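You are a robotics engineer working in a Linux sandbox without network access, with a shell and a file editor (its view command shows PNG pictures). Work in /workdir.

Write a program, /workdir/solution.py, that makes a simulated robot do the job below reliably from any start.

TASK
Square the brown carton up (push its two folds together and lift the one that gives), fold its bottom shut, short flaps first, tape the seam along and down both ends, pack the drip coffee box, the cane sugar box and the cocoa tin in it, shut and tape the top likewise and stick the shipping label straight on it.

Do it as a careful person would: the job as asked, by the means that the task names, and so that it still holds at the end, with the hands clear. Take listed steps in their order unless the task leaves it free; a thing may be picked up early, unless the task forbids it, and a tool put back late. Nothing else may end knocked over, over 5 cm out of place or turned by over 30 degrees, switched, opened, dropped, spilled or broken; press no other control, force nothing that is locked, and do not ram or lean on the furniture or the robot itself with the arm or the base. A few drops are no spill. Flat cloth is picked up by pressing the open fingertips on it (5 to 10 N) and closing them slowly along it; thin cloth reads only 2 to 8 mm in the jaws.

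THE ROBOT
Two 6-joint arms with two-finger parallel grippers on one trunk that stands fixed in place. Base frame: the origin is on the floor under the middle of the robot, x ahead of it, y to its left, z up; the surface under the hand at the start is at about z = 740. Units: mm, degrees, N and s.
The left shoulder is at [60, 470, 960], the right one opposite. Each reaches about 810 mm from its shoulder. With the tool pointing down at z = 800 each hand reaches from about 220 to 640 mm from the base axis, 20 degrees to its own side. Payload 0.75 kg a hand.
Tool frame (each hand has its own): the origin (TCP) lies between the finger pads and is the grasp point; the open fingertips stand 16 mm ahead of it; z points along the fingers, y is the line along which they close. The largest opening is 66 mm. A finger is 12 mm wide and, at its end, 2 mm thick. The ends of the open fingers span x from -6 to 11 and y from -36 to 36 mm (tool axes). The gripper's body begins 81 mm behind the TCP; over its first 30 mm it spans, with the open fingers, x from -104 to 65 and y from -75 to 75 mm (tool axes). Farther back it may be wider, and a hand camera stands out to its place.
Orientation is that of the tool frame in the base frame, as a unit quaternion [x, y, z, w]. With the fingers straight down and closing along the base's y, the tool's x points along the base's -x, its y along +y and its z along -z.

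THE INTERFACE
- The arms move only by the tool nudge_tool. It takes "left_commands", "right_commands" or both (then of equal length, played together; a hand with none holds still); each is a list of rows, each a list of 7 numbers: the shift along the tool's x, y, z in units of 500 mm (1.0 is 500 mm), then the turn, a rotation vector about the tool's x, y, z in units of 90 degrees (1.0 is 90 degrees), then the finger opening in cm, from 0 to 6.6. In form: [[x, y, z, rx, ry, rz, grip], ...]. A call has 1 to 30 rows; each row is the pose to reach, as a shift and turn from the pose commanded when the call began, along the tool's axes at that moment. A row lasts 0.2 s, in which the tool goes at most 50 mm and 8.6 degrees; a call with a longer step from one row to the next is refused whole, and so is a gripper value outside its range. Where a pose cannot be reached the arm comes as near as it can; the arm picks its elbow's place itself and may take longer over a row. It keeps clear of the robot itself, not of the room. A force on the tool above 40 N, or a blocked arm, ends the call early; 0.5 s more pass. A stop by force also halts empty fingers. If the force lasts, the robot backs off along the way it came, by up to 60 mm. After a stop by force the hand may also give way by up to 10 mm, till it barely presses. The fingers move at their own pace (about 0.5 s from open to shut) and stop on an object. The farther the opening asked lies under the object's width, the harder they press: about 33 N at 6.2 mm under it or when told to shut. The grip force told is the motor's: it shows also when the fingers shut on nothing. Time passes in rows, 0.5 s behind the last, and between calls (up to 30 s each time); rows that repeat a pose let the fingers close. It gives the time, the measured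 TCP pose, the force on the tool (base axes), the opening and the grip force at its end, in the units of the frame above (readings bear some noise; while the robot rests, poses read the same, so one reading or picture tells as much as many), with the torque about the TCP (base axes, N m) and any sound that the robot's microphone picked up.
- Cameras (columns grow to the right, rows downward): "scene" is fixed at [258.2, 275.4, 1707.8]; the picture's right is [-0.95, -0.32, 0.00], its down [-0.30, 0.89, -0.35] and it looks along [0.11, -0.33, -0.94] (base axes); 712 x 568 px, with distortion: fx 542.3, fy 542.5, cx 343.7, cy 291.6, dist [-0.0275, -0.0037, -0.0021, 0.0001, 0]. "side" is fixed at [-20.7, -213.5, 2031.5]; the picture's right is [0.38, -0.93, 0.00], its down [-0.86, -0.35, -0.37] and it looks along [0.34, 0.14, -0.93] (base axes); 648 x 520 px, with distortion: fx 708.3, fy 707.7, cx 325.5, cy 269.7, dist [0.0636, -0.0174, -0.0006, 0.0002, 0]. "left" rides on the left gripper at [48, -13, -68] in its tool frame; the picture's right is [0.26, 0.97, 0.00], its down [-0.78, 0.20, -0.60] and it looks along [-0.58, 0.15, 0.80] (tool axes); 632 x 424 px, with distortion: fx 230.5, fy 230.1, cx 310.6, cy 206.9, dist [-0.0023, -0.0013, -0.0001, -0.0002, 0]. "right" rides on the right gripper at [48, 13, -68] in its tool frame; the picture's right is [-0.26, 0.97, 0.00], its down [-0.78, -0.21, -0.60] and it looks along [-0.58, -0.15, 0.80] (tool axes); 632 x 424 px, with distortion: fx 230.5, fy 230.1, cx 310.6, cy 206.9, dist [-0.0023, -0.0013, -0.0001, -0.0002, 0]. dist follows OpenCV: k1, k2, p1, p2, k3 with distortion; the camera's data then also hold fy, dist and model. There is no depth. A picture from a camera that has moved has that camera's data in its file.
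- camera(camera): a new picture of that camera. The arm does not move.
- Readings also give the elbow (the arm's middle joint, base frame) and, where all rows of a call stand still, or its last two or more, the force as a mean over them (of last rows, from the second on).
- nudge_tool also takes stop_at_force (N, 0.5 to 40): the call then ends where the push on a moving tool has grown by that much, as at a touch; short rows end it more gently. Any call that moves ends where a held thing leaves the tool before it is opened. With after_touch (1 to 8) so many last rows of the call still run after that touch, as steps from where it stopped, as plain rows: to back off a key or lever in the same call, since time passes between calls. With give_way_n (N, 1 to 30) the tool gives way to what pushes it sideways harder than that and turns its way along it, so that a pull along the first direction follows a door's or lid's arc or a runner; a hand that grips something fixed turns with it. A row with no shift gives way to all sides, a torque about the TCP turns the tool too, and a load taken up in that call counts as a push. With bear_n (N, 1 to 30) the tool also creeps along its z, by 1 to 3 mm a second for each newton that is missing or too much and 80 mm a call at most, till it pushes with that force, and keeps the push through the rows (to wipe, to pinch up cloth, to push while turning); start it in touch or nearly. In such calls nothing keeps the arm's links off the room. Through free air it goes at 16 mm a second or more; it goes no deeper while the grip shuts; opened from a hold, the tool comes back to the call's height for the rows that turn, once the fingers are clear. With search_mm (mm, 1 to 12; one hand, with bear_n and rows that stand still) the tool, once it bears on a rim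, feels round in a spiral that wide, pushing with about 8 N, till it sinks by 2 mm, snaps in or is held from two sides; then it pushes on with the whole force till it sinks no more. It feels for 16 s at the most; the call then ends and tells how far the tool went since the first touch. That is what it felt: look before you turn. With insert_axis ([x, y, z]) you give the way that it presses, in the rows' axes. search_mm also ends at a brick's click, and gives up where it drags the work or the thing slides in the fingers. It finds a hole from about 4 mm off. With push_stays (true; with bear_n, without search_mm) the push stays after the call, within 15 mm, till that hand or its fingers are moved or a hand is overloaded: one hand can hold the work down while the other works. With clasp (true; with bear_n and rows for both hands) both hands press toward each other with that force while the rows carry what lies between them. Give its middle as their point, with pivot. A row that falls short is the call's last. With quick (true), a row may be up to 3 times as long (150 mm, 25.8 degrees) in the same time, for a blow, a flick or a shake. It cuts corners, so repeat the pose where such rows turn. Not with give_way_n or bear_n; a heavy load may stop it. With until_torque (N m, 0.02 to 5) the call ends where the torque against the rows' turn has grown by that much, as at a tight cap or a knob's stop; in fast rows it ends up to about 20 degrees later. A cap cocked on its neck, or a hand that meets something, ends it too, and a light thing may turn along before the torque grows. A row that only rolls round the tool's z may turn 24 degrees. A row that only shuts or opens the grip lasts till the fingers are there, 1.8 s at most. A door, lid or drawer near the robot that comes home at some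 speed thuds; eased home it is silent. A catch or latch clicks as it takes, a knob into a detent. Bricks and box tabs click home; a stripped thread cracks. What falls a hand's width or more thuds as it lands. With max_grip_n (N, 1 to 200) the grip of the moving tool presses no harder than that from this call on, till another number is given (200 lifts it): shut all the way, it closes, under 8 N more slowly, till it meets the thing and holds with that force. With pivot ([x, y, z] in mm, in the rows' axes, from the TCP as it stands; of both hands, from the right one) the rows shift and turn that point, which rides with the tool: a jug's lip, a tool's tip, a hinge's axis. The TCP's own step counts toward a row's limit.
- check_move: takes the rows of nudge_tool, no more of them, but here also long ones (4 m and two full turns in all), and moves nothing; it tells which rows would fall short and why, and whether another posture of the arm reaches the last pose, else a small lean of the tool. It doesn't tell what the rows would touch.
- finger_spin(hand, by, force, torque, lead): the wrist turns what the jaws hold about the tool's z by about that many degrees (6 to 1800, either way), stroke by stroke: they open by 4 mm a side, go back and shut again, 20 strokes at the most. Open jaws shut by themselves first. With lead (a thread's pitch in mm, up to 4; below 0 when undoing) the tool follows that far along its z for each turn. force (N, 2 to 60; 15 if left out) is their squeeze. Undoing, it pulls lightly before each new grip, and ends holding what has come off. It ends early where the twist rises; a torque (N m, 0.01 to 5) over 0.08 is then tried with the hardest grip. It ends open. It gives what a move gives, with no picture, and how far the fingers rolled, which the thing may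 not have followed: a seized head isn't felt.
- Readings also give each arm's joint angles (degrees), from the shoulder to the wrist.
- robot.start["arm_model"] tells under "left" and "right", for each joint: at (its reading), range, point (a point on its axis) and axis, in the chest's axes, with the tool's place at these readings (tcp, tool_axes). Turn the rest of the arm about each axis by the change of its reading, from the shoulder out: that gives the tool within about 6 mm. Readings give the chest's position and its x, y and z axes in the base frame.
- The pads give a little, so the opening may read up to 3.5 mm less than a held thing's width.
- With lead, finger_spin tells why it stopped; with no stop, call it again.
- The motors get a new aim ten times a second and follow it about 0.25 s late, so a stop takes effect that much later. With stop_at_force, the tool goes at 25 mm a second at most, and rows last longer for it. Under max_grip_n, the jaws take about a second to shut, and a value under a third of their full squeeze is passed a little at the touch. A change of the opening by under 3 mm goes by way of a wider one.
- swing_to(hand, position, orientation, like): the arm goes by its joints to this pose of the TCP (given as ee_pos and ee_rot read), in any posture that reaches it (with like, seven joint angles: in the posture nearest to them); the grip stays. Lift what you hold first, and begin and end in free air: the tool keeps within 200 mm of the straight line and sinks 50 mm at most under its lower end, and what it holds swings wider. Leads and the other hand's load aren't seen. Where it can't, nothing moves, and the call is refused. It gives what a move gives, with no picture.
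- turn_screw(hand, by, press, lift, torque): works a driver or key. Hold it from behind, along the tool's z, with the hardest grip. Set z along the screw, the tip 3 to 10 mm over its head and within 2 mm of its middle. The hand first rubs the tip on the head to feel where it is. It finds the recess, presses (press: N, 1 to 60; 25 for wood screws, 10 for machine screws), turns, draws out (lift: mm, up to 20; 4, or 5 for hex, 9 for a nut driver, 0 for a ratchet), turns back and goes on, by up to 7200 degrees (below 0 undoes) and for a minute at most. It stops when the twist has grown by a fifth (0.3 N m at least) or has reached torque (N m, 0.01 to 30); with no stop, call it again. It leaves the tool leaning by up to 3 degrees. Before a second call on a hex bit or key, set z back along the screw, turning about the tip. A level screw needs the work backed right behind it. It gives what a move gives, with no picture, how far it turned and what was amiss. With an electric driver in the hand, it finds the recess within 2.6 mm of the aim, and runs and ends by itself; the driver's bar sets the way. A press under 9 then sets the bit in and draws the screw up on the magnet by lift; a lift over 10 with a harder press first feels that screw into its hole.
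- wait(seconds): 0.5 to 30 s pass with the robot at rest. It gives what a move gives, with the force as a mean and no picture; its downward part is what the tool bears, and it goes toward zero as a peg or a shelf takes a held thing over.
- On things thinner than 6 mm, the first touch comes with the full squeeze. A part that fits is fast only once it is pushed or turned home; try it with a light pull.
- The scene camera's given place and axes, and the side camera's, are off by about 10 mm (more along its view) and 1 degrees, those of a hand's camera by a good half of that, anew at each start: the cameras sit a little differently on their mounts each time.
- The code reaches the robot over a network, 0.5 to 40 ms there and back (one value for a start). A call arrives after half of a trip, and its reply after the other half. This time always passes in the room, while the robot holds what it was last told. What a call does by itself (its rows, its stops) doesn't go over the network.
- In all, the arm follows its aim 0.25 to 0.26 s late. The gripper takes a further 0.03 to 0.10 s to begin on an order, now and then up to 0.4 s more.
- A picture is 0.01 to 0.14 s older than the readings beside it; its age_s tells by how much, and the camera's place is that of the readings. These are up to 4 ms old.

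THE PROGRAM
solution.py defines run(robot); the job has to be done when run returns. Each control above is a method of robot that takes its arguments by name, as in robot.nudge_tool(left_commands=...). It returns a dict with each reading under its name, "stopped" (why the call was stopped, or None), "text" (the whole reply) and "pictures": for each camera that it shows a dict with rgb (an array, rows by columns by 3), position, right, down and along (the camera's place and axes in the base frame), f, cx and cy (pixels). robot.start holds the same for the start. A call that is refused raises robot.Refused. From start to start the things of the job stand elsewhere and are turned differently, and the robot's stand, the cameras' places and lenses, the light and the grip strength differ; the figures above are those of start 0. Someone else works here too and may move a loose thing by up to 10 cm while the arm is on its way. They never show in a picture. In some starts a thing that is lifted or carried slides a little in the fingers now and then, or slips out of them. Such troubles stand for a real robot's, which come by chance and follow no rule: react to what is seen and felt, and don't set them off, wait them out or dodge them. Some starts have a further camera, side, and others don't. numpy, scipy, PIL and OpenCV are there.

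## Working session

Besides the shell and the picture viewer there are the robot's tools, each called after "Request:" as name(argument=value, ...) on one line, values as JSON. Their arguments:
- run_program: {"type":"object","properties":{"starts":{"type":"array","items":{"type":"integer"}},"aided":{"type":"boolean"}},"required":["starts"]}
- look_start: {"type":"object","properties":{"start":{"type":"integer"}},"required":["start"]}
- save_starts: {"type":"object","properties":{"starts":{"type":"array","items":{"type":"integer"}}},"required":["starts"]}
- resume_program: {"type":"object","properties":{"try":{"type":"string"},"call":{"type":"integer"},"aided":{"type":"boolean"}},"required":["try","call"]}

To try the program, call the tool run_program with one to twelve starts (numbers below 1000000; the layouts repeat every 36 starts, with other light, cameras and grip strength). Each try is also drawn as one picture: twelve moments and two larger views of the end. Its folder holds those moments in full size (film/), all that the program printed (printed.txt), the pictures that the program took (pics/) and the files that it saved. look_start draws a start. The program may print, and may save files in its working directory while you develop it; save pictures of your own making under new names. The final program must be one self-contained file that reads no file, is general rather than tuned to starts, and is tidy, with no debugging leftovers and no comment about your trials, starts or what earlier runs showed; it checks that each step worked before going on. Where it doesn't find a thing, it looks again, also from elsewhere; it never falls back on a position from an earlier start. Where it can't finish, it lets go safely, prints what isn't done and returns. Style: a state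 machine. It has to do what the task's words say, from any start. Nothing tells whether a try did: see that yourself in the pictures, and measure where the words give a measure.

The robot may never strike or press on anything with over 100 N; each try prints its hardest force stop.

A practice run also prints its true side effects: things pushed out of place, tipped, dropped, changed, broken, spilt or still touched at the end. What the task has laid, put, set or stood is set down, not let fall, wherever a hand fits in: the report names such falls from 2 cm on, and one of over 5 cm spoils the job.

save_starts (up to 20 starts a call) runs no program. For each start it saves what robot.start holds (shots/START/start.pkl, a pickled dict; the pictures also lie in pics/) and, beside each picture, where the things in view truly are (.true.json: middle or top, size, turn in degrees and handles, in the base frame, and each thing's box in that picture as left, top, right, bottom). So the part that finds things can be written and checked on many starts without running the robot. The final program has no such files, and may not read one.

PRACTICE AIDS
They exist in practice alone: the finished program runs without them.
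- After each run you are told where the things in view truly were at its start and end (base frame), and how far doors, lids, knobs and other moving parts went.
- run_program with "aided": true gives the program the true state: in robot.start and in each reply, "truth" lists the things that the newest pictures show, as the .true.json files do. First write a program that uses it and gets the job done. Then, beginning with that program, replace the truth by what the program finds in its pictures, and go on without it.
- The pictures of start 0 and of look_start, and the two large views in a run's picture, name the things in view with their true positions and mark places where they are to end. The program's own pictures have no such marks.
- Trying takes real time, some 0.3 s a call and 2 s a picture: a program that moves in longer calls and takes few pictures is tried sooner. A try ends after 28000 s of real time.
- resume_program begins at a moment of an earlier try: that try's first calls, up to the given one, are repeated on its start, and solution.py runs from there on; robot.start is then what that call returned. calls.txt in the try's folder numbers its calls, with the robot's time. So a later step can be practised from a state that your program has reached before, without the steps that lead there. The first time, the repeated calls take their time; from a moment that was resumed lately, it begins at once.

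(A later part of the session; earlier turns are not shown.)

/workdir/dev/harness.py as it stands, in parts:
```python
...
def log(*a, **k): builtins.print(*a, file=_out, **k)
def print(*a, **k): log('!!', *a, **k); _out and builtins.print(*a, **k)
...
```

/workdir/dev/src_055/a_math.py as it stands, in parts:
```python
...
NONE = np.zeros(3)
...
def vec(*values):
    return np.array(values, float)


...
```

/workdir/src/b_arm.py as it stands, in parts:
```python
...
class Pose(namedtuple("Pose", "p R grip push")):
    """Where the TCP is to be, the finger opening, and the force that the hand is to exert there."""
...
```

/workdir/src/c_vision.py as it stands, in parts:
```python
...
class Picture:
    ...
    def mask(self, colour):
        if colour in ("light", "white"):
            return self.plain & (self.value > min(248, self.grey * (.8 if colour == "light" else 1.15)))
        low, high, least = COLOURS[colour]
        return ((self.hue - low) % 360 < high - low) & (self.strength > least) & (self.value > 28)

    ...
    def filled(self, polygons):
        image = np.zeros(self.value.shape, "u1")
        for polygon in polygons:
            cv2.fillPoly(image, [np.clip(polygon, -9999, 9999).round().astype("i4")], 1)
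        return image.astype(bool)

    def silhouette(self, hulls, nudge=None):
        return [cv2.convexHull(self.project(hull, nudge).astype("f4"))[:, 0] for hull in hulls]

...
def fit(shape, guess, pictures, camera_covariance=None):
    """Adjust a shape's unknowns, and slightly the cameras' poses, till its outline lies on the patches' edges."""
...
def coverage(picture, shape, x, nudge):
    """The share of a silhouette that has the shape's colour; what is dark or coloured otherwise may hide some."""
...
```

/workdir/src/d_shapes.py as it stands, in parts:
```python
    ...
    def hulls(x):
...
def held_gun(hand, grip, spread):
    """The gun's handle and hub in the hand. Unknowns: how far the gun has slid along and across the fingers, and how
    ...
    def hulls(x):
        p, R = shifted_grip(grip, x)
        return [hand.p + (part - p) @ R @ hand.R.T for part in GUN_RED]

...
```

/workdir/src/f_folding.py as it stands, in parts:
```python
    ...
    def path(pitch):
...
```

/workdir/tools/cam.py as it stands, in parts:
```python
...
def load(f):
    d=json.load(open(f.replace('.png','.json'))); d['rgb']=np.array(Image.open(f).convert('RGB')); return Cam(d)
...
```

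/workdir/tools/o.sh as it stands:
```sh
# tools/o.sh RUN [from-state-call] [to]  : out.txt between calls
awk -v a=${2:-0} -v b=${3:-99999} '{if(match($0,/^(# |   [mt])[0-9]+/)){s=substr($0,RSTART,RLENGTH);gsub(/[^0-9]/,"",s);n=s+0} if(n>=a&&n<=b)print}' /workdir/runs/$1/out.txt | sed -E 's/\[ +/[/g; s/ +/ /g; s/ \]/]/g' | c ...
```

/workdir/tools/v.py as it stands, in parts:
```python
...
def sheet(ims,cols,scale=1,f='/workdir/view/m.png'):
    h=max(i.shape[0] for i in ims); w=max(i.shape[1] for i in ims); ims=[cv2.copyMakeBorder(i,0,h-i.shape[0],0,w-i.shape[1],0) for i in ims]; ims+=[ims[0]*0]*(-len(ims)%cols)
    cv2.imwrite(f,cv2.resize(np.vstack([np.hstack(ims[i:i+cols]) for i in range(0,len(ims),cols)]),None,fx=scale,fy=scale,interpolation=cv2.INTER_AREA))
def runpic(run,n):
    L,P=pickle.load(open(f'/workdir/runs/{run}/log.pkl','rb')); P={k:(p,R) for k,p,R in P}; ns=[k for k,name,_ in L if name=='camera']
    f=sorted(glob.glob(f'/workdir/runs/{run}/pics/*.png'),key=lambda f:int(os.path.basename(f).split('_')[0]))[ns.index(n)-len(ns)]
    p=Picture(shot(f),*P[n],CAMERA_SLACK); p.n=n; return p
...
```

View /workdir/view/m.png

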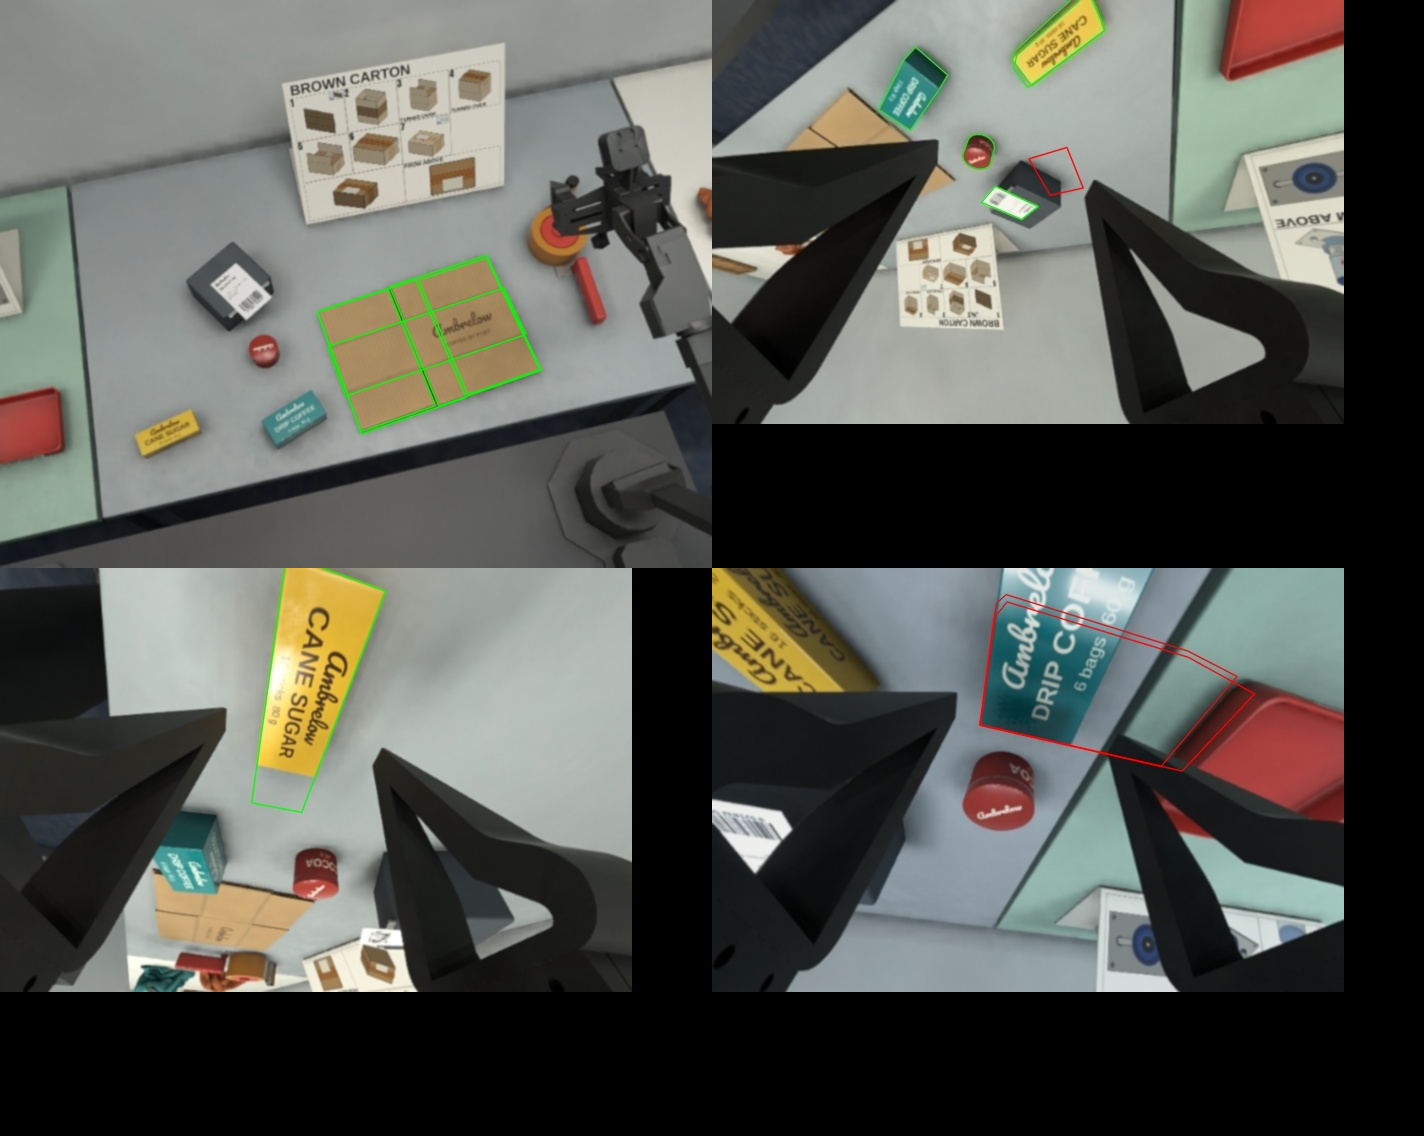

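```bash
cd /workdir; W=150 tools/o.sh 057_start5 40 80; W=170 tools/o.sh 057_start2 100 135;  W=170 tools/o.sh 057_start18 110 150
```

```text
# 48 survey t=58 real=82
 find [51] teal q 0.98 [415.9 278.8 11.3] 0.1s
 = drip coffee box [415.9 278.8] err [0.9 3.8] -1
 find [51] yellow q 0.87 [420.7 146.2 -1.8] 0.2s
 = cane sugar box [420.7 146.2] err [-0.3 2.2] -1
 find [51] red q 0.93 [580. -53.1 0.3] 0.1s
 = cocoa tin [580. -53.1] err [-3. 3.9] 0
 find [51] white q 0.98 [553. 185.6 11.1] 0.1s
 find [51] light q 0.72 [696.6 191.2 13.7] 0.2s
 = label [553. 185.6] err [-6. 3.6] -0.9
 find [57] red q 0.99 [449.7 -491.5 15.6] 0.1s
 = gun [680.7 -461.5] err [4.6 2.4] -0.4
# 57 clear_table t=67 real=97
 enter 57 left room 14 option [0] [47 23 93 -15 53 53]
 m59 l [422 147 796] e[1 1 0] F[-3 3 1] g66 
 find [61] yellow q 1.00 [418.8 147.9 -1.2] 0.1s
 = cane sugar box [418.8 147.9] err [-2.2 3.9] -0
 m62 l [419 150 779] e[0 2 -1] F[1 0 0] g62 
 m63 l [420 150 755] e[1 2 -1] F[1 0 1] g62 
 m64 l [420 150 754] e[1 2 -2] F[1 -1 5] g41 
 m65 l [339 391 860] e[-1 1 -1] F[3 -1 -1] g41 
 m66 l [339 391 841] e[-1 1 0] F[-4 0 0] g41 
 m67 l [338 391 756] e[-2 1 0] F[1 0 0] g41 
 m68 l [338 392 755] e[-2 2 -1] F[1 0 1] g52 
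 m69 l [339 389 860] e[-1 -1 -1] F[4 0 0] g66 
 find [71] yellow q 1.00 [338.9 392.3 0.2] 0.1s
 = cane sugar box [338.9 392.3] err [-2.1 3.3] 0
# 71 clear_table t=90 real=133
 enter 71 left room -13 option [4] [46 53 60 149 -6 -147]
!! clear_table: the left arm has no room for this
# 73 clear_table t=95 real=139
 enter 73 left room -12 option [4] [46 53 60 149 -6 -147]
!! clear_table: the left arm has no room for this
# 73 clear_table t=95 real=142
 enter 73 left room -12 option [4] [46 53 60 149 -6 -147]
!! clear_table: the left arm has no room for this
# 73 clear_table t=95 real=144
 enter 73 left room -12 option [4] [46 53 60 149 -6 -147]
!! clear_table: the left arm has no room for this
!! Not done: squaring the carton, shutting the bottom, taping the bottom, packing the drip coffee box, packing the cane sugar box, packing the cocoa t
# 73 end t=95 real=146
 m100 l [561 213 766] e[1 3 0] F[0 1 2] g53 
 m101 l [561 213 765] e[1 3 -1] F[0 0 1] g64 
 m102 l [560 210 872] e[0 0 1] F[6 -3 -2] g64 
 find [104] red q 0.74 [558.1 212.4 -0.3] 0.1s
 find [104] red q 0.64 [552.4 209.8 -65.9] 0.2s
 = cocoa tin [558.1 212.4] err [-2.9 -4.6] -0
# 104 clear_table t=140 real=198
# 104 lay_out t=140 real=198
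 find [108] card q 0.99 [342.1 -239.8 -93.] 0.1s
 = flat [342.1 -239.8 -93.] err [-6.5 -2.6 -0.3]
 enter 108 right room 14 option [0] [40 9 121 -1 40 4]
 m110 r [340 -241 762] e[-2 -1 0] F[0 0 2] g66 
 m111 r [356 -124 764] e[1 1 2] F[3 2 -2] g66 
 m112 r [355 -125 840] e[0 0 0] F[1 -1 -2] g66 
 find [115] card q 0.97 [362.2 -124.9 -79.3] 0.1s
 = flat [362.2 -124.9 -79.3] err [-3.7 -1.4 -0.5]
# 115 square t=157 real=222
 enter 115 left room 14 option [0] [53 24 102 17 35 -39]
 enter 116 right room 13 option [0] [7 18 117 40 55 -120]
 find [119] card q 0.88 [360.9 -126.1 -79.3] 0.3s
 m120 l [323 65 751] e[-3 -1 -1] F[1 0 2] g0 r [399 -321 753] e[0 0 1] F[-4 -1 2] g0 
 STOP 121 in row 3 (left hand): the force on the tool passed its limit at 40 N (the readings are from 
 m121 l [320 66 743] e[-1 0 0] F[0 2 0] g0 r [401 -319 739] e[-1 0 0] F[0 -2 6] g0 
!! square: stopped in row 3 (left hand): the force on the tool passed its limit at 40 N (the readings are from after the stop); the commanded pose is now the measured one
 m122 l [321 78 854] e[1 3 -2] F[0 0 -2] g0 r [404 -335 849] e[0 -2 -1] F[0 -1 -3] g0 
# 125 find_carton t=173 real=242
 m127 l [276 13 1095] e[-3 0 0] F[-1 3 -3] g66 
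 m131 r [247 -239 1092] e[-1 -1 -3] F[0 0 0] g66 
 find [129, 133] card q 0.98 [360. -124.5 -79.4] 0.1s
 find [129, 133] card q 0.79 [374.9 -202.5 -78.8 175.9] 0.4s
 find [129, 133] card q 0.97 [344.5 -52.7 -79.5 3.4] 0.1s
 find [129, 133] card q 0.22 [307.3 -57.2 -79.2 -2.8 6. -36.1 -30.9 -20. -0. -1.8 -2.2 0.] 0.8s
# 133 lay_out t=182 real=257
 find [137] card q 0.98 [361.1 -125.1 -79.2] 0.1s
 = flat [361.1 -125.1 -79.2] err [-4.8 -1.6 -0.5]
 m110 r [429 -297 762] e[-1 -2 0] F[1 0 1] g66 
 m111 r [376 -213 763] e[1 2 1] F[2 1 -3] g66 
 m112 r [375 -216 841] e[0 -1 1] F[0 -1 -3] g66 
 find [115] card q 0.99 [375.7 -226.7 -97.6] 0.1s
 = flat [375.7 -226.7 -97.6] err [-0.9 -2.5 -1.]
 enter 115 right room 14 option [0] [38 14 113 -3 43 13]
 m117 r [373 -227 762] e[-2 0 0] F[1 1 2] g66 
 m118 r [374 -215 762] e[-1 0 0] F[2 1 -2] g66 
 m119 r [374 -214 839] e[-1 1 -1] F[-1 0 -2] g66 
 find [122] card q 0.99 [380. -216. -85.6] 0.1s
 = flat [380. -216. -85.6] err [0.4 -2.4 -0.5]
 enter 122 right room 14 option [0] [39 16 111 -1 44 6]
 m124 r [380 -217 763] e[0 -1 1] F[1 0 2] g66 
 m125 r [373 -216 761] e[-2 -1 -1] F[1 1 -2] g66 
 m126 r [373 -216 841] e[-2 -1 1] F[0 0 -2] g66 
 find [129] card q 0.98 [378.3 -211.5 -76.9] 0.1s
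 = flat [378.3 -211.5 -76.9] err [0.2 -2.3 -0.7]
# 129 square t=175 real=250
 enter 129 left room 14 option [0] [59 36 80 10 43 -24]
 enter 130 right room 13 option [0] [-6 21 110 34 64 -128]
 find [133] card q 0.85 [379.8 -214.1 -77.2] 0.3s
 m134 l [330 -24 753] e[-4 -1 1] F[0 0 2] g0 r [424 -407 754] e[1 -1 2] F[-4 2 2] g0 
 m135 l [332 -25 741] e[-3 -2 7] F[-6 10 13] g0 r [427 -407 740] e[4 -1 6] F[-7 0 12] g0 
 m136 l [333 -25 741] e[-2 -2 3] F[1 0 -2] g0 r [425 -407 745] e[1 -1 2] F[3 -1 -3] g0 
 m137 l [335 -28 741] e[-1 2 3] F[-7 13 9] g0 r [425 -399 747] e[6 -12 4] F[4 -7 0] g0 
 m138 l [336 -31 746] e[0 -3 8] F[-4 18 2] g0 D58 r [425 -396 747] e[3 4 3] F[4 -20 7] g0 
 m139 l [322 -59 765] e[-14 -31 27] F[0 -1 -2] g0 r [404 -352 769] e[-17 43 2] F[3 -1 -3] g0 
!! square: a fingertip slipped off a fold
 m140 l [336 -18 854] e[2 1 3] F[1 -1 -3] g0 r [425 -411 880] e[1 -2 1] F[-2 0 -3] g0 
# 143 find_carton t=198 real=280
 m145 l [275 -23 1056] e[-2 -1 1] F[-1 4 -1] g66 
 m149 r [245 -304 1094] e[-1 -1 -1] F[0 0 1] g66 
 find [147, 151] card q 0.98 [374.1 -198.1 -79.1] 0.2s
 find [147, 151] card q 0.96 [356.9 -123.3 -79. 2.7] 0.1s
 find [147, 151] card q 0.95 [357. -124.2 -79. 2.5] 0.1s
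 find [147, 151] card q 0.25 [325. -125.9 -78. 9.1 -2.8 11.8 4.8 -37.5 -0.8 -1.1 -7.1 0.] 1.4s
```

```bash
cd /workdir; cat tools/dry.py; cat dev/dry_settings.py dev/why.py; python3 - <<'E'
import cv2,glob
exec(open('tools/v.py').read())
fs=[sorted(glob.glob('runs/057_start5/film/*'))[-1], sorted(glob.glob('runs/057_start2/film/*'))[3], sorted(glob.glob('runs/057_start2/film/*'))[-1],sorted(glob.glob('runs/057_start18/film/*'))[-1]]
print(fs)
sheet([cv2.imread(f) for f in fs],2,.8)
E
```

```text
"""Kinematic dry run of the whole job on the saved layouts: python3 tools/dry.py [-v] layouts..."""
import sys, glob, pickle, random
for f in sorted(glob.glob('/workdir/src/*.py')): exec(compile(open(f).read(), f, 'exec'))
sys.path.insert(0, '/workdir/tools'); from layout import things
np.set_printoptions(precision=0, suppress=True, linewidth=170)
V = '-v' in sys.argv
class Refused(Exception): pass
def dry(s):
    T = things(s % 36); rnd = random.Random(s); W = {}; out = []; worst = {}
    w = T['brown carton inside']; f = Frame(*w['top'][:2], w['yaw']); W['flat'] = vec(*f.at(75, 44)[:2], w['yaw'])
    for n, g in GOODS.items(): t = T[n]; W[g.colour] = vec(*t['centre'][:2], t['yaw'])
    t = T['shipping label']; W['white'] = vec(*t['centre'][:2], wrap(t['yaw'] + 90, 180))
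    t = T.get('red tape gun')
    W['gun'] = vec(*Frame(*t['centre'][:2], t['yaw']).at(141.5 - 230.5, 33.2 - 50.5)[:2], t['yaw']) if t else vec(*Frame(rnd.uniform(390, 535), rnd.uniform(-600, -470), h := rnd.uniform(-10, 33)).at(-89, -17)[:2], h)
    class R: start = pickle.load(open(f'/workdir/shots/{s % 36}/start.pkl', 'rb'))
    R.Refused = Refused; job = Job(R); H = job.hands; G = globals(); H.calls = H.rows = 0
    def note(key, v):
        k = (str(job.state) + ('' if job.scene.on_flaps else '2'), key); worst[k] = min(worst.get(k, 1e9), v)
    def check(arm):
        q = arm.aim(arm.q, arm.goal.push); m = np.minimum(q - LOWEST, HIGHEST - q); note(arm.name[0] + 'J%d' % (m.argmin() + 1), m.min() - 3)
        note(arm.name[0] + 'reach', arm.spare_reach(arm.pose_at(q)) - 3); pts = arm.goal.outline(); note(arm.name[0] + 'table', pts[:-4, 2].min() - TABLE - 4)
        note(arm.name[0] + 'trunk', TRUNK.clearance(pts) - 5); note('hands', np.linalg.norm(H.left.goal.outline()[:, None] - H.right.goal.outline(), axis=2).min() - 25)
        note(arm.name[0] + 'D', 60 - norm(arm.pose_at(q).p - arm.goal.p)); note(arm.name[0] + 'sing', abs(q[4]) - 3)
        for n, b in H.blocks.items():
            if n not in ('carton', *H.touch): note(arm.name[0] + '-' + n.split()[-2 if ' box' in n else -1], b.clearance(pts) - 5)
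    def play(todo):
        H.calls += math.ceil(len(todo) / 25); H.rows += len(todo)
        for goals in todo:
            for a, g in goals.items(): q = a.q; a.order = a.advance(g); note(a.name[0] + 'jump', 20 - abs(a.q - q).max())
            for a in goals: check(a)
        return []
    def swing(arm, q):
        H.calls += 1; q0 = arm.q; H.touch = ()
        for t in np.linspace(0, 1, 12):
            arm.q = q0 + (q - q0) * t; arm.goal = arm.pose_at(arm.q, arm.goal.grip); pts = arm.goal.outline()
            for n, b in {**H.blocks, 'trunk': TRUNK}.items(): note(arm.name[0] + 'swing-' + n.split()[-1], b.clearance(pts) - 3)
            note('swing-hands', np.linalg.norm(H.left.goal.outline()[:, None] - H.right.goal.outline(), axis=2).min() - 90)
    H.touch = (); H.play, H.swing, H.wait = play, swing, lambda t: None
    H.where = lambda a: a.goal
    H.tip = lambda a: (p := a.goal.p + a.goal.R @ a.tip) * LEVEL + max(p[2], TABLE) * Z
    H.gap = lambda a: a.goal.grip or (21 if a is H.right else getattr(H, 'width', 0))
    old_enter = H.enter
    def enter(arm, paths, touching=('carton',)):
        p = H.plan(arm, paths, touching); note(arm.name[0] + 'room', p.room)
        if V: out.append(f'   {job.state} {arm.name} room {p.room:.0f} opt {[k for k, x in enumerate(paths) if x is p.path]} {p.q}')
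        r = old_enter(arm, paths, touching); H.touch = touching; return r
    H.enter = enter
    job.eyes.snap = lambda arm: type('P', (), dict(slack=CAMERA_SLACK, n=0)); job.eyes.calibrate = lambda flat: flat; job.eyes.overview = lambda: None
    G0 = globals(); G0['tape_contrast'] = lambda *a: np.ones(15); job.scene.in_carton = lambda name: (job.eyes.look(H.left, job.scene.creases.origin, 270, VIEWS[3]) or out.append('   no view'), True)[1]
    job.eyes.bare[:] = job.eyes.cells[:, 0] > 250
    def find(shape, expected, pictures, *a):
        key = 'x' if shape.colour in ('white', 'light') and a[0] == 70 else 'flat' if shape is FLAT_CARTON else 'gun' if shape is LYING_GUN else shape.colour
        return Sighting(shape, W.get(key, expected).astype(float).copy(), 1, None)
    G['find'] = find; G['fit'] = lambda shape, guess, *a: Sighting(shape, guess, 1, [None])
    def hook(name, before):
        old = getattr(job, name); setattr(job, name, lambda *a, **k: before(old, *a, **k))
    def carry(old, name, ways, target, *a):
        H.width = 2 * job.scene.goods[name].half[1]; r = old(name, ways, target, *a); d = target(); W[GOODS[name].colour] = vec(*d.origin[:2], d.heading)
        if V: out.append(f'   carried {name} to {W[GOODS[name].colour]}')
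        H.carried = getattr(H, 'carried', 0) + 1
        if H.carried > 12: raise RuntimeError('endless carrying')
        return r
    hook('carry', carry)
    def slide_(hands, arm, name, start, end, *a): SLIDE(hands, arm, name, start, end, *a); W['flat' if name == 'carton' else GOODS[name].colour] = vec(*end.origin[:2], end.heading); name == 'carton' or out.append(f'   pulled {name} {start.origin} {end.origin}')
    G['slide'] = slide_
    def edge(s, axis, sense, keys, expected): s.go(*[k for k in keys if k[1 - axis] < expected + 32])
    TapeRun.roll_to_edge = edge; OLDGO = GO
    TapeRun.go = lambda s, *k, **kw: (GO(s, *k, **kw), setattr(s, 'heard_at', s.key[0]), ['snap'] * (k[-1][2] == 54))[2]
    G['print'] = lambda *a: out.append('   !! ' + ' '.join(map(str, a)))
    for name, stub in STUBS.items():
        if hasattr(job, name): setattr(job, name, stub)
    job.run(); del G['print']
    bad = [f'{st}:{k}={v:.0f}' for (st, k), v in worst.items() if v < -0.5 and not any(x in f'{st}:{k}' for x in IGNORE)]
    return f'{s} flat {job.flat_place} bot {job.bottom_place} pack {job.pack_place} carried {getattr(H, "carried", 0) - 3} calls {H.calls} rows {H.rows}\n   ' + ' '.join(bad) + ''.join('\n' + o for o in out)
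SLIDE, GO = slide, TapeRun.go; STUBS = {}; IGNORE = []
exec(open('/workdir/dev/dry_settings.py').read())
if __name__ == '__main__':
    from multiprocessing import Pool
    ss = [int(a) for a in sys.argv[1:] if a[0] != '-'] or range(36)
    with Pool(maxtasksperchild=1) as p:
        for r in p.imap(dry, ss): print(r)
SETBACKS=4; IGNORE=["tape:r-gun","tape2:r-gun","sing","hold:swing-hands","hold2:swing-hands","pack2:swing-hands","tape2:rtrunk","check_flaps:swing-hands","check_flaps2:swing-hands","splay2:hands"]
# appended to dry settings: explains the room of each option when the best is poor
_plan = Hands.plan
def plan(s, arm, paths, touching=('carton',)):
    p = _plan(s, arm, paths, touching)
    if p.room < WHY and not getattr(s, 'told', 0) > 1:
        s.told = getattr(s, 'told', 0) + 1; import builtins; blocks = {n: b for n, b in s.blocks.items() if n not in touching}
        for k, path in enumerate(paths[:12]):
            poses = [(0, path[0])] + [(i + 1, a.blend(b, j / n)) for i, (a, b) in enumerate(itertools.pairwise(path)) for n in [math.ceil(a.steps_to(b.pushing(a.push), 40, 8))] for j in range(1, n + 1)]
            for q in arm.postures(path[0]):
                w = {}
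                def note(key, v, i):
                    if v < w.get(key, (5, 0))[0]: w[key] = (round(v), i)
                for i, pose in poses:
                    note('reach', arm.spare_reach(pose) / 2, i)
                    if arm.spare_reach(pose) < 2: break
                    new = arm.posture_near(pose, q); m = np.minimum(new - LOWEST, HIGHEST - new) - 3; note('J%d' % (m.argmin() + 1), m.min(), i); note('jump', 45 - abs(new - q).max(), i); q = new
                    pts = pose.outline(); note('table', (pts[:-4, 2].min() - TABLE - 2) / 2, i)
                    for n, b in {**blocks, 'trunk': TRUNK}.items(): note(n, b.clearance(pts) / 2, i)
                builtins.print(arm.name, k, len(path), w)
    return p
Hands.plan = plan
['runs/057_start5/film/11_95s.png', 'runs/057_start2/film/03_131s.png', 'runs/057_start2/film/11_982s.png', 'runs/057_start18/film/11_1018s.png']
```

View /workdir/view/m.png

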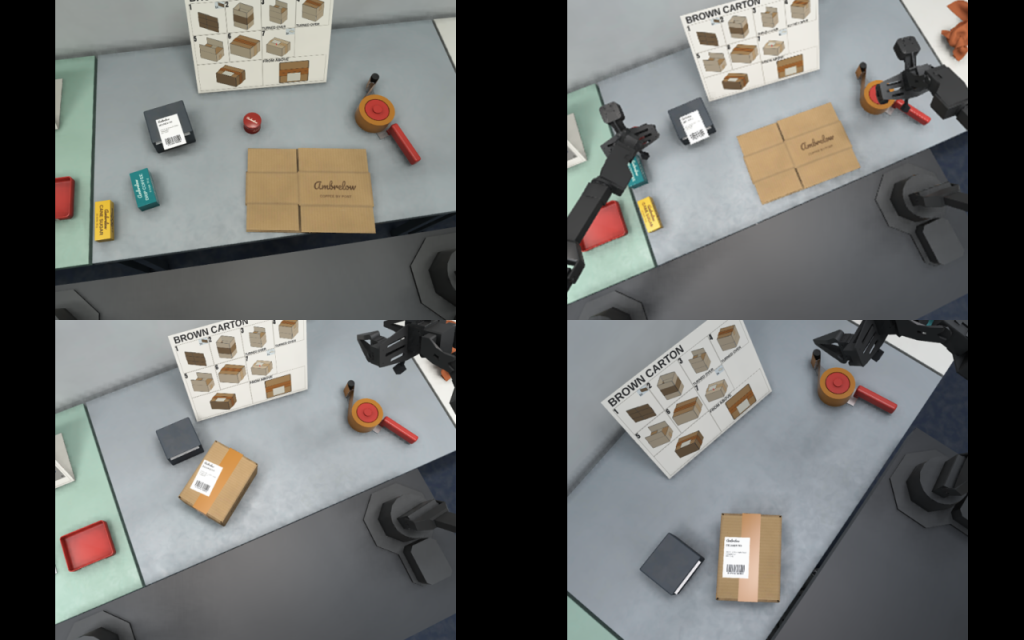

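```bash
cd /workdir; n=$(grep '^#.*stick_label' runs/057_start2/out.txt | awk '{print $2}'); W=150 tools/o.sh 057_start2 $n $((n+24)); W=150 tools/o.sh 057_start2 624 640 | grep -v '^ m'; python3 - <<'E'
exec(open('tools/v.py').read())
for run in ('057_start2','057_start18','057_start33','057_start14'):
    L=pickle.load(open(f'runs/{run}/log.pkl','rb'))[0]; last=None; print(run)
    for k,name,r in L:
        t=r.get('truth') or []; t=t['things'] if isinstance(t,dict) else t
        g=[x for x in t if x['name']=='shipping label']
        if g and (g[0]['centre'],g[0]['yaw'])!=last:
            last=(g[0]['centre'],g[0]['yaw']); print('  ',k,*last,end=';')
    print()
E
```

```text
# 569 stick_label t=884 real=1472
 find [572] white q 0.98 [536.1 49.8 1.2] 0.0s
 find [572] light q 0.00 [532.5 52.8 0.9] 0.2s
 = label [536.1 49.8] err [-5.9 -2.2] -0.8
 enter 574 left room -1 option [6] [40 30 115 -28 -48 -57]
 find [577] card q 0.92 [375.3 -13.4 -50.1 -1.6 90. 90. 90. 85.2] 0.1s
 find [579] white q 0.00 [536.1 49.8 1.2] 0.0s
 find [579] light q 0.00 [536.1 49.8 1.2] 0.0s
 m580 l [467 49 817] e[1 0 2] F[-2 2 4] g30 
 m581 l [500 48 817] e[-1 -1 2] F[-6 3 4] g30 
 m582 l [503 47 825] e[2 -2 10] F[-8 6 9] g0 
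 m583 l [476 48 877] e[0 0 2] F[4 -2 -3] g0 
 m584 l [374 45 938] e[2 1 3] F[-5 2 1] g0 
 enter 584 right room 14 option [0] [48 12 99 -6 41 12]
 m586 l [376 41 883] e[0 -1 3] F[-4 3 2] g0 r [398 -108 935] e[0 2 0] F[-2 -3 -1] g0 
 m587 l [378 38 862] e[1 -2 5] F[-5 4 5] g0 
 m588 r [413 -5 875] e[-1 -1 0] F[-4 -4 0] g0 
 m589 r [413 -5 844] e[-1 -1 -1] F[-2 -4 16] g0 
 m590 l [380 37 868] e[4 -3 11] F[0 0 5] g13 
 m591 l [359 68 867] e[7 -1 10] F[5 -3 0] g14 
 m592 l [326 103 929] e[2 1 4] F[3 -2 -4] g30 
 m593 r [412 -5 858] e[-2 -1 1] F[0 0 -3] g0 
 find [627, 631] card q 0.72 [381.8 -17.1 -54.6 0.3 90. 90. 84.7 81.6] 0.6s
 = carton [381.8 -17.1 -54.5] flaps [90 90 85 82] err [-3.2 -1.7] -0.6 z 792 
 find [634] white q 1.00 [400.4 14.8 -47.8] 0.0s
 find [634] light q 1.00 [400.4 14.8 -47.8] 0.0s
# 636 end t=982 real=1660
057_start2
   1 [542.0, 52.0, 815.0] -88.0;   582 [544.0, 52.0, 821.0] -87.0;   583 [513.0, 52.0, 856.0] -87.0;   584 [400.0, 25.0, 915.0] -138.0;   586 [403.0, 18.0, 865.0] -138.0;   587 [407.0, 14.0, 855.0] -138.0;   588 [407.0, 13.0, 855.0] -138.0;   589 [407.0, 14.0, 855.0] -138.0;   591 [407.0, 15.0, 851.0] -138.0;   592 [407.0, 15.0, 850.0] -137.0;   593 [406.0, 15.0, 845.0] -137.0;   600 [407.0, 16.0, 845.0] -138.0;   601 [406.0, 15.0, 845.0] -138.0;   604 [407.0, 16.0, 845.0] -138.0;   605 [406.0, 15.0, 845.0] -138.0;   608 [406.0, 16.0, 845.0] -138.0;   609 [406.0, 15.0, 845.0] -137.0;   610 [406.0, 15.0, 845.0] -138.0;   611 [406.0, 15.0, 845.0] -137.0;   612 [406.0, 16.0, 845.0] -137.0;   613 [406.0, 15.0, 845.0] -137.0;   616 [407.0, 16.0, 846.0] -137.0;   617 [406.0, 15.0, 845.0] -137.0;   620 [407.0, 16.0, 845.0] -137.0;   621 [406.0, 15.0, 845.0] -137.0;
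057_start18
   1 [461.0, 92.0, 815.0] -90.0;   610 [462.0, 92.0, 821.0] -90.0;   611 [429.0, 91.0, 857.0] -90.0;   612 [360.0, -13.0, 919.0] -146.0;   613 [361.0, -13.0, 918.0] -146.0;   614 [364.0, -20.0, 867.0] -146.0;   615 [365.0, -24.0, 855.0] -146.0;   617 [366.0, -24.0, 855.0] -146.0;   618 [366.0, -23.0, 853.0] -146.0;   619 [365.0, -22.0, 849.0] -146.0;   620 [365.0, -22.0, 848.0] -146.0;   621 [365.0, -22.0, 845.0] -146.0;   624 [366.0, -21.0, 845.0] -146.0;   625 [365.0, -22.0, 845.0] -146.0;   626 [365.0, -21.0, 845.0] -146.0;   627 [365.0, -22.0, 845.0] -146.0;   628 [366.0, -21.0, 845.0] -146.0;   629 [365.0, -21.0, 845.0] -146.0;   631 [365.0, -22.0, 845.0] -146.0;   632 [368.0, -20.0, 846.0] -146.0;   633 [365.0, -21.0, 845.0] -146.0;   634 [366.0, -21.0, 845.0] -146.0;   635 [365.0, -21.0, 845.0] -146.0;   636 [366.0, -21.0, 845.0] -146.0;   643 [365.0, -21.0, 845.0] -146.0;   644 [367.0, -21.0, 845.0] -146.0;   647 [366.0, -21.0, 845.0] -146.0;   648 [368.0, -20.0, 845.0] -146.0;   649 [367.0, -21.0, 845.0] -146.0;
057_start33
   1 [555.0, 176.0, 815.0] -63.0;   562 [556.0, 177.0, 821.0] -61.0;   563 [527.0, 164.0, 855.0] -61.0;   564 [389.0, 17.0, 914.0] -137.0;   565 [389.0, 17.0, 915.0] -137.0;   566 [394.0, 11.0, 866.0] -137.0;   567 [397.0, 8.0, 855.0] -137.0;   569 [398.0, 8.0, 855.0] -137.0;   570 [398.0, 9.0, 854.0] -137.0;   571 [397.0, 10.0, 850.0] -137.0;   573 [397.0, 10.0, 845.0] -137.0;   580 [398.0, 11.0, 845.0] -137.0;   581 [397.0, 10.0, 845.0] -137.0;   584 [398.0, 11.0, 845.0] -137.0;   585 [397.0, 10.0, 845.0] -137.0;   588 [399.0, 11.0, 845.0] -137.0;   589 [397.0, 10.0, 845.0] -137.0;   592 [399.0, 11.0, 845.0] -137.0;   593 [397.0, 10.0, 845.0] -137.0;   596 [398.0, 11.0, 845.0] -137.0;   597 [397.0, 10.0, 845.0] -137.0;   600 [398.0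, 11.0, 845.0] -137.0;   601 [397.0, 10.0, 845.0] -137.0;
057_start14
   1 [605.0, 122.0, 815.0] -55.0;   565 [606.0, 122.0, 821.0] -55.0;   566 [579.0, 103.0, 858.0] -54.0;   567 [397.0, 16.0, 918.0] -138.0;   568 [396.0, 16.0, 918.0] -138.0;   569 [402.0, 9.0, 867.0] -138.0;   570 [406.0, 6.0, 856.0] -138.0;   571 [406.0, 5.0, 856.0] -138.0;   572 [406.0, 6.0, 856.0] -138.0;   574 [405.0, 7.0, 851.0] -138.0;   575 [405.0, 7.0, 850.0] -138.0;   576 [405.0, 8.0, 845.0] -138.0;   579 [407.0, 9.0, 846.0] -138.0;   580 [406.0, 8.0, 845.0] -138.0;   583 [406.0, 9.0, 845.0] -138.0;   584 [406.0, 8.0, 845.0] -138.0;   585 [406.0, 9.0, 845.0] -138.0;   587 [407.0, 9.0, 846.0] -138.0;   588 [407.0, 9.0, 845.0] -138.0;   591 [407.0, 10.0, 845.0] -138.0;   595 [408.0, 11.0, 845.0] -138.0;   599 [410.0, 12.0, 846.0] -138.0;   600 [409.0, 12.0, 845.0] -138.0;   603 [411.0, 12.0, 845.0] -137.0;
```

```bash
cd /workdir; cat tools/ed.py; grep -h '   t[0-9]' runs/05[67]_start*/out.txt | grep -o 'gap [0-9.]*' | awk '{print int($2*2)/2}' | sort -n | uniq -c | tr '\n' ';'; python3 - <<'E'
exec(open('tools/v.py').read())
for run in sorted(glob.glob('runs/057_start*')):
    run=run[5:]
    for n,grip,r,hand,t in pickle.load(open(f'runs/{run}/grips.pkl','rb')):
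        p=runpic(run,n); p.slack=p.slack/4; H=Pose(*hand,0,NONE); sh=held_gun(H,grip,vec(8,2,6,2))
        out=[]
        for s in (0,-20,-40):
            f=fit(sh,vec(s,0,0,0),[p]); out.append('%5.1f q%.2f c%.2f'%(f.x[0],f.quality,coverage(p,sh,f.x,f.nudges[0])))
        print(run,n,r,*out,sep=' | ')
E
```

```text
import glob
def sub(old,new,n=1):
    hits=[f for f in sorted(glob.glob('/workdir/src/*.py'))+['/workdir/dev/harness.py'] if old in open(f).read()]
    assert len(hits)==1 and open(hits[0]).read().count(old)==n,(old[:60],hits,[open(f).read().count(old) for f in hits])
    s=open(hits[0]).read(); open(hits[0],'w').write(s.replace(old,new))
def span(first,upto,new):
    """replace from `first` up to (not including) `upto`"""
    hits=[f for f in sorted(glob.glob('/workdir/src/*.py')) if first in open(f).read()]; assert len(hits)==1,(first,hits)
    s=open(hits[0]).read(); assert s.count(first)==1,first; a=s.index(first); b=s.index(upto,a+1) if upto else len(s); open(hits[0],'w').write(s[:a]+new+s[b:])
      1 21;    607 21.5;    167 22;     33 22.5;     35 23;     12 23.5;     16 24;      6 24.5;      7 25;     13 25.5;     11 26;      3 27;     12 28;     10 28.5;      1 29.5;      1 30.5;057_start14 | 226 | [-3.8  2.6 -0.8  0.2] |  -3.8 q0.73 c0.98 |  -3.9 q0.70 c0.98 |  -5.7 q0.77 c0.95
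057_start14 | 231 | [-0.3 -1.6  4.2  0.4] |  -0.3 q0.70 c0.99 |  -4.5 q0.79 c0.98 |  -5.7 q0.78 c0.99
057_start14 | 245 | [0.  0.1 0.3 0.4] |   0.0 q0.69 c0.99 |  -6.2 q0.72 c0.98 |  -5.9 q0.74 c0.99
057_start14 | 270 | [-1.4 -1.5 -0.6  0.6] |  -1.4 q0.36 c0.96 | -13.5 q0.32 c0.89 | -29.5 q0.28 c0.79
057_start14 | 468 | [-1.5  1.1 -0.7 -0.9] |  -1.5 q0.71 c0.98 |  -1.5 q0.71 c0.98 |  -3.7 q0.79 c0.96
057_start14 | 473 | [0.8 0.1 2.8 0.7] |   0.9 q0.45 c0.99 |  -7.3 q0.40 c0.98 |  -7.3 q0.39 c0.99
057_start14 | 488 | [ 0.4  0.1 -0.   1.6] |   0.4 q0.43 c0.99 |  -7.0 q0.32 c0.97 |  -6.0 q0.27 c0.98
057_start14 | 512 | [-1.  -1.2 -1.1  1.2] |  -1.1 q0.35 c0.96 | -14.0 q0.33 c0.88 | -18.9 q0.33 c0.86
057_start18 | 269 | [ 0.6  1.1 -1.  -0.9] |   0.5 q0.69 c0.98 |   0.5 q0.68 c0.98 |  -2.5 q0.71 c0.95
057_start18 | 274 | [-2.4 -0.8  7.   1.1] |  -2.5 q0.52 c0.99 |  -2.8 q0.47 c0.99 |  -6.9 q0.50 c0.98
057_start18 | 289 | [-2.3  0.2 -0.2  0.6] |  -2.4 q0.48 c0.99 |  -8.8 q0.46 c0.97 |  -9.1 q0.46 c0.98
057_start18 | 316 | [-2.5 -1.4  0.5  1.1] |  -2.6 q0.57 c0.96 | -16.1 q0.39 c0.90 | -16.3 q0.39 c0.90
057_start18 | 514 | [-1.1  0.1 -0.9 -0.4] |  -1.1 q0.64 c0.97 |  -1.1 q0.63 c0.97 |  -3.9 q0.70 c0.95
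057_start18 | 519 | [  2.4 -14.5  -6.3   0.1] |   2.5 q0.59 c0.99 | -10.1 q0.33 c0.92 | -28.6 q0.23 c0.54
057_start18 | 534 | [-1.  -4.8  1.5  1.8] |  -1.0 q0.61 c0.99 | -12.9 q0.60 c0.97 | -12.9 q0.59 c0.98
057_start18 | 558 | [-0.4  0.2 -1.1  0.2] |  -0.4 q0.48 c0.97 | -13.4 q0.40 c0.92 | -13.7 q0.39 c0.92
057_start2 | 241 | [-1.1  5.6 -0.7 -0.1] |  -2.6 q0.66 c0.97 |  -5.4 q0.86 c0.93 |  -5.4 q0.86 c0.93
057_start2 | 246 | [-1.   0.5  4.  -0.1] |  -1.1 q0.36 c0.97 |  -5.9 q0.35 c0.97 | -35.8 q0.28 c0.52
057_start2 | 261 | [-1.3 -0.7  0.3  0.2] |  -1.4 q0.65 c0.98 |  -8.8 q0.65 c0.97 |  -7.4 q0.72 c0.98
057_start2 | 286 | [-2.2  0.2  0.6 -1.9] |  -2.3 q0.40 c0.96 | -14.6 q0.39 c0.89 | -15.2 q0.40 c0.89
057_start2 | 484 | [-0.4  3.2  0.3 -0.3] |  -0.4 q0.67 c0.98 |  -4.2 q0.84 c0.94 |  -4.3 q0.83 c0.94
057_start2 | 489 | [-1.   0.4  3.1  0.3] |  -1.1 q0.32 c0.99 |  -8.4 q0.28 c0.96 | -26.4 q0.21 c0.75
057_start2 | 504 | [-1.3  0.1 -0.1  1.4] |  -1.4 q0.62 c0.99 |  -8.9 q0.68 c0.98 |  -7.4 q0.71 c0.98
057_start2 | 529 | [-1.7  1.   0.4 -0.1] |  -1.7 q0.43 c0.96 | -13.7 q0.34 c0.89 | -20.6 q0.34 c0.85
057_start22 | 199 | [ 2.1 -2.3 -0.2 -0.4] |   2.1 q0.85 c0.99 |  -3.0 q0.91 c0.98 |  -3.0 q0.90 c0.98
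057_start22 | 204 | [-1.1 -0.4  1.1  0.3] |  -1.3 q0.42 c0.99 | -14.4 q0.31 c0.96 | -13.7 q0.37 c0.97
057_start22 | 221 | [-5.5 -2.1 -2.7  2.4] |  -7.6 q0.32 c0.57 | -11.1 q0.24 c0.67 | -33.4 q0.49 c0.92
057_start22 | 236 | [-1.  -3.6 -8.8  3.1] |  -6.1 q0.35 c0.61 | -11.2 q0.30 c0.73 | -33.4 q0.55 c0.93
057_start22 | 309 | [ 3.1 -3.7 -0.  -1.2] |   3.1 q0.86 c0.99 |  -1.8 q0.92 c0.98 | -32.0 q0.19 c0.66
057_start22 | 314 | [-0.8 -1.   1.2  0.8] |  -0.8 q0.56 c0.99 |  -5.1 q0.35 c0.99 | -13.3 q0.46 c0.96
057_start22 | 329 | [-1.   0.3  0.1  1.1] |  -1.1 q0.48 c0.99 |  -3.5 q0.32 c0.99 |  -8.7 q0.42 c0.97
057_start22 | 354 | [-1.  -0.6  0.4  1.7] |  -1.0 q0.70 c0.98 | -15.1 q0.51 c0.92 | -15.2 q0.52 c0.92
057_start33 | 219 | [-6.5  3.3  0.7  0.1] |  -6.5 q0.60 c0.92 | -12.9 q0.47 c0.82 | -13.4 q0.40 c0.81
057_start33 | 224 | [-2.3 -0.8  3.3  1.4] |  -3.9 q0.70 c0.95 |  -4.0 q0.71 c0.95 |  -4.3 q0.69 c0.95
057_start33 | 239 | [-2.7 -0.3  0.3  1.7] |  -3.9 q0.74 c0.95 |  -4.0 q0.71 c0.94 |  -4.1 q0.69 c0.95
057_start33 | 263 | [-6.2 -0.9  0.7  2. ] |  -7.4 q0.23 c0.85 | -11.8 q0.22 c0.84 | -20.4 q0.21 c0.76
057_start33 | 460 | [-0.9  4.3  0.5 -0.6] |  -1.1 q0.54 c0.94 |  -7.9 q0.44 c0.83 | -12.3 q0.32 c0.82
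057_start33 | 465 | [ 0.  -1.5  3.6  1.3] |   0.0 q0.59 c0.97 |  -6.8 q0.68 c0.92 |  -6.9 q0.69 c0.92
057_start33 | 481 | [-0.5  0.3  0.2  2.5] |  -0.6 q0.55 c0.97 |  -7.3 q0.74 c0.93 |  -6.8 q0.65 c0.93
057_start33 | 510 | [-0.9  2.  -1.1  0.6] |  -0.9 q0.31 c0.95 | -17.8 q0.19 c0.83 | -18.9 q0.18 c0.80
057_start84 | 204 | [-1.9  6.9 -0.9 -1.9] |  -1.1 q0.50 c0.99 |  -4.6 q0.40 c0.99 |  -4.7 q0.36 c0.99
057_start84 | 209 | [ 0.1 -1.6  3.1  1.6] |   0.2 q0.47 c0.99 | -11.1 q0.30 c0.96 | -11.2 q0.30 c0.96
057_start84 | 226 | [-2.1 -1.2  0.3  2.3] |  -2.2 q0.68 c0.99 | -13.3 q0.71 c0.96 | -13.0 q0.70 c0.97
057_start84 | 282 | [-3.4  5.1  0.  -0.1] |  -3.4 q0.45 c0.99 |  -6.7 q0.42 c0.98 |  -6.8 q0.41 c0.98
057_start84 | 287 | [-3.2 -0.1  7.8 -0.3] |  -3.4 q0.49 c0.99 |  -9.4 q0.42 c0.97 |  -9.5 q0.41 c0.98
057_start84 | 303 | [-2.9 -0.5  0.1  0.4] |  -3.0 q0.45 c0.99 |  -9.4 q0.33 c0.95 |  -9.7 q0.37 c0.95
057_start84 | 372 | [-0.9  3.6  0.2 -0.1] |  -0.9 q0.49 c0.99 |  -4.4 q0.40 c0.99 |  -4.5 q0.38 c0.99
057_start84 | 377 | [-0.4 -0.   3.   0.2] |  -0.4 q0.49 c0.99 | -11.8 q0.27 c0.96 | -11.9 q0.30 c0.97
057_start84 | 392 | [-0.5  0.9 -0.9  0.2] |  -0.5 q0.43 c0.99 | -10.9 q0.29 c0.96 | -11.0 q0.30 c0.96
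057_start84 | 418 | [-3.7  2.4 -1.1 -0.3] |  -4.0 q0.37 c0.98 | -11.7 q0.36 c0.91 | -27.7 q0.34 c0.80
```

```bash
cd /workdir; python3 - <<'E'
exec(open('tools/v.py').read())
for run in sorted(glob.glob('runs/05[67]_start*')):
    run=run[5:]; out=[]
    if not os.path.exists(f'runs/{run}/grips.pkl'): continue
    for n,grip,r,hand,t in pickle.load(open(f'runs/{run}/grips.pkl','rb')):
        p=runpic(run,n); H=Pose(*hand,0,NONE); sh=held_gun(H,grip,vec(8,2,6,2)); red=p.mask('red')
        def iou(s):
            e=p.filled(p.silhouette(sh.hulls(vec(s,0,0,0)))); return (e&red).sum()/(e|red).sum()
        S=np.arange(-90,31,3); v=[iou(s) for s in S]
        out.append('%d: %d (%.2f/%.2f)'%(n,S[np.argmax(v)],max(v),iou(0)))
    print(run,*out)
E
```

```text
056_start2 216: -6 (0.74/0.60) 221: -3 (0.59/0.59) 236: 0 (0.53/0.53) 260: -3 (0.57/0.52)
056_start22 199: 0 (0.71/0.71) 204: 0 (0.78/0.78) 219: 0 (0.76/0.76) 241: 0 (0.71/0.71)
056_start3 203: -3 (0.58/0.52) 208: -3 (0.68/0.67) 222: 0 (0.61/0.61) 231: 0 (0.62/0.62) 254: 0 (0.56/0.56) 451: -3 (0.68/0.59) 456: 0 (0.69/0.69) 471: -3 (0.70/0.64) 496: 0 (0.58/0.58)
056_start84 204: -3 (0.81/0.78) 209: 0 (0.75/0.75) 226: 0 (0.75/0.75) 253: -3 (0.78/0.73) 328: -3 (0.79/0.71) 333: 0 (0.73/0.73) 349: 0 (0.74/0.74) 372: 0 (0.74/0.74) 569: -3 (0.82/0.79) 574: -3 (0.77/0.76) 589: -3 (0.74/0.64) 680: -3 (0.84/0.75) 685: 0 (0.77/0.77) 700: -3 (0.74/0.64)
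057_start14 226: -3 (0.80/0.70) 231: 0 (0.72/0.72) 245: 0 (0.78/0.78) 270: 0 (0.68/0.68) 468: 0 (0.80/0.80) 473: 0 (0.79/0.79) 488: 0 (0.75/0.75) 512: 0 (0.76/0.76)
057_start16
057_start18 269: 0 (0.85/0.85) 274: -3 (0.71/0.64) 289: -3 (0.75/0.72) 316: -3 (0.54/0.53) 514: 0 (0.85/0.85) 519: 9 (0.60/0.44) 534: 0 (0.76/0.76) 558: 0 (0.72/0.72)
057_start2 241: -3 (0.73/0.61) 246: -3 (0.60/0.59) 261: 0 (0.62/0.62) 286: -3 (0.57/0.51) 484: -3 (0.78/0.74) 489: 0 (0.62/0.62) 504: 0 (0.67/0.67) 529: -3 (0.62/0.60)
057_start22 199: 3 (0.70/0.70) 204: 0 (0.77/0.77) 221: -36 (0.38/0.22) 236: -36 (0.39/0.25) 309: 3 (0.70/0.66) 314: 0 (0.79/0.79) 329: 0 (0.79/0.79) 354: 0 (0.71/0.71)
057_start28
057_start29
057_start33 219: -6 (0.80/0.63) 224: 3 (0.71/0.71) 239: 0 (0.73/0.73) 263: 0 (0.49/0.49) 460: -3 (0.79/0.69) 465: 0 (0.70/0.70) 481: 0 (0.71/0.71) 510: -3 (0.56/0.53)
057_start5
057_start84 204: 0 (0.80/0.80) 209: 0 (0.77/0.77) 226: -3 (0.75/0.73) 282: -3 (0.80/0.74) 287: -6 (0.71/0.58) 303: -3 (0.80/0.71) 372: 0 (0.83/0.83) 377: -3 (0.79/0.79) 392: 0 (0.84/0.84) 418: -6 (0.73/0.63)
```

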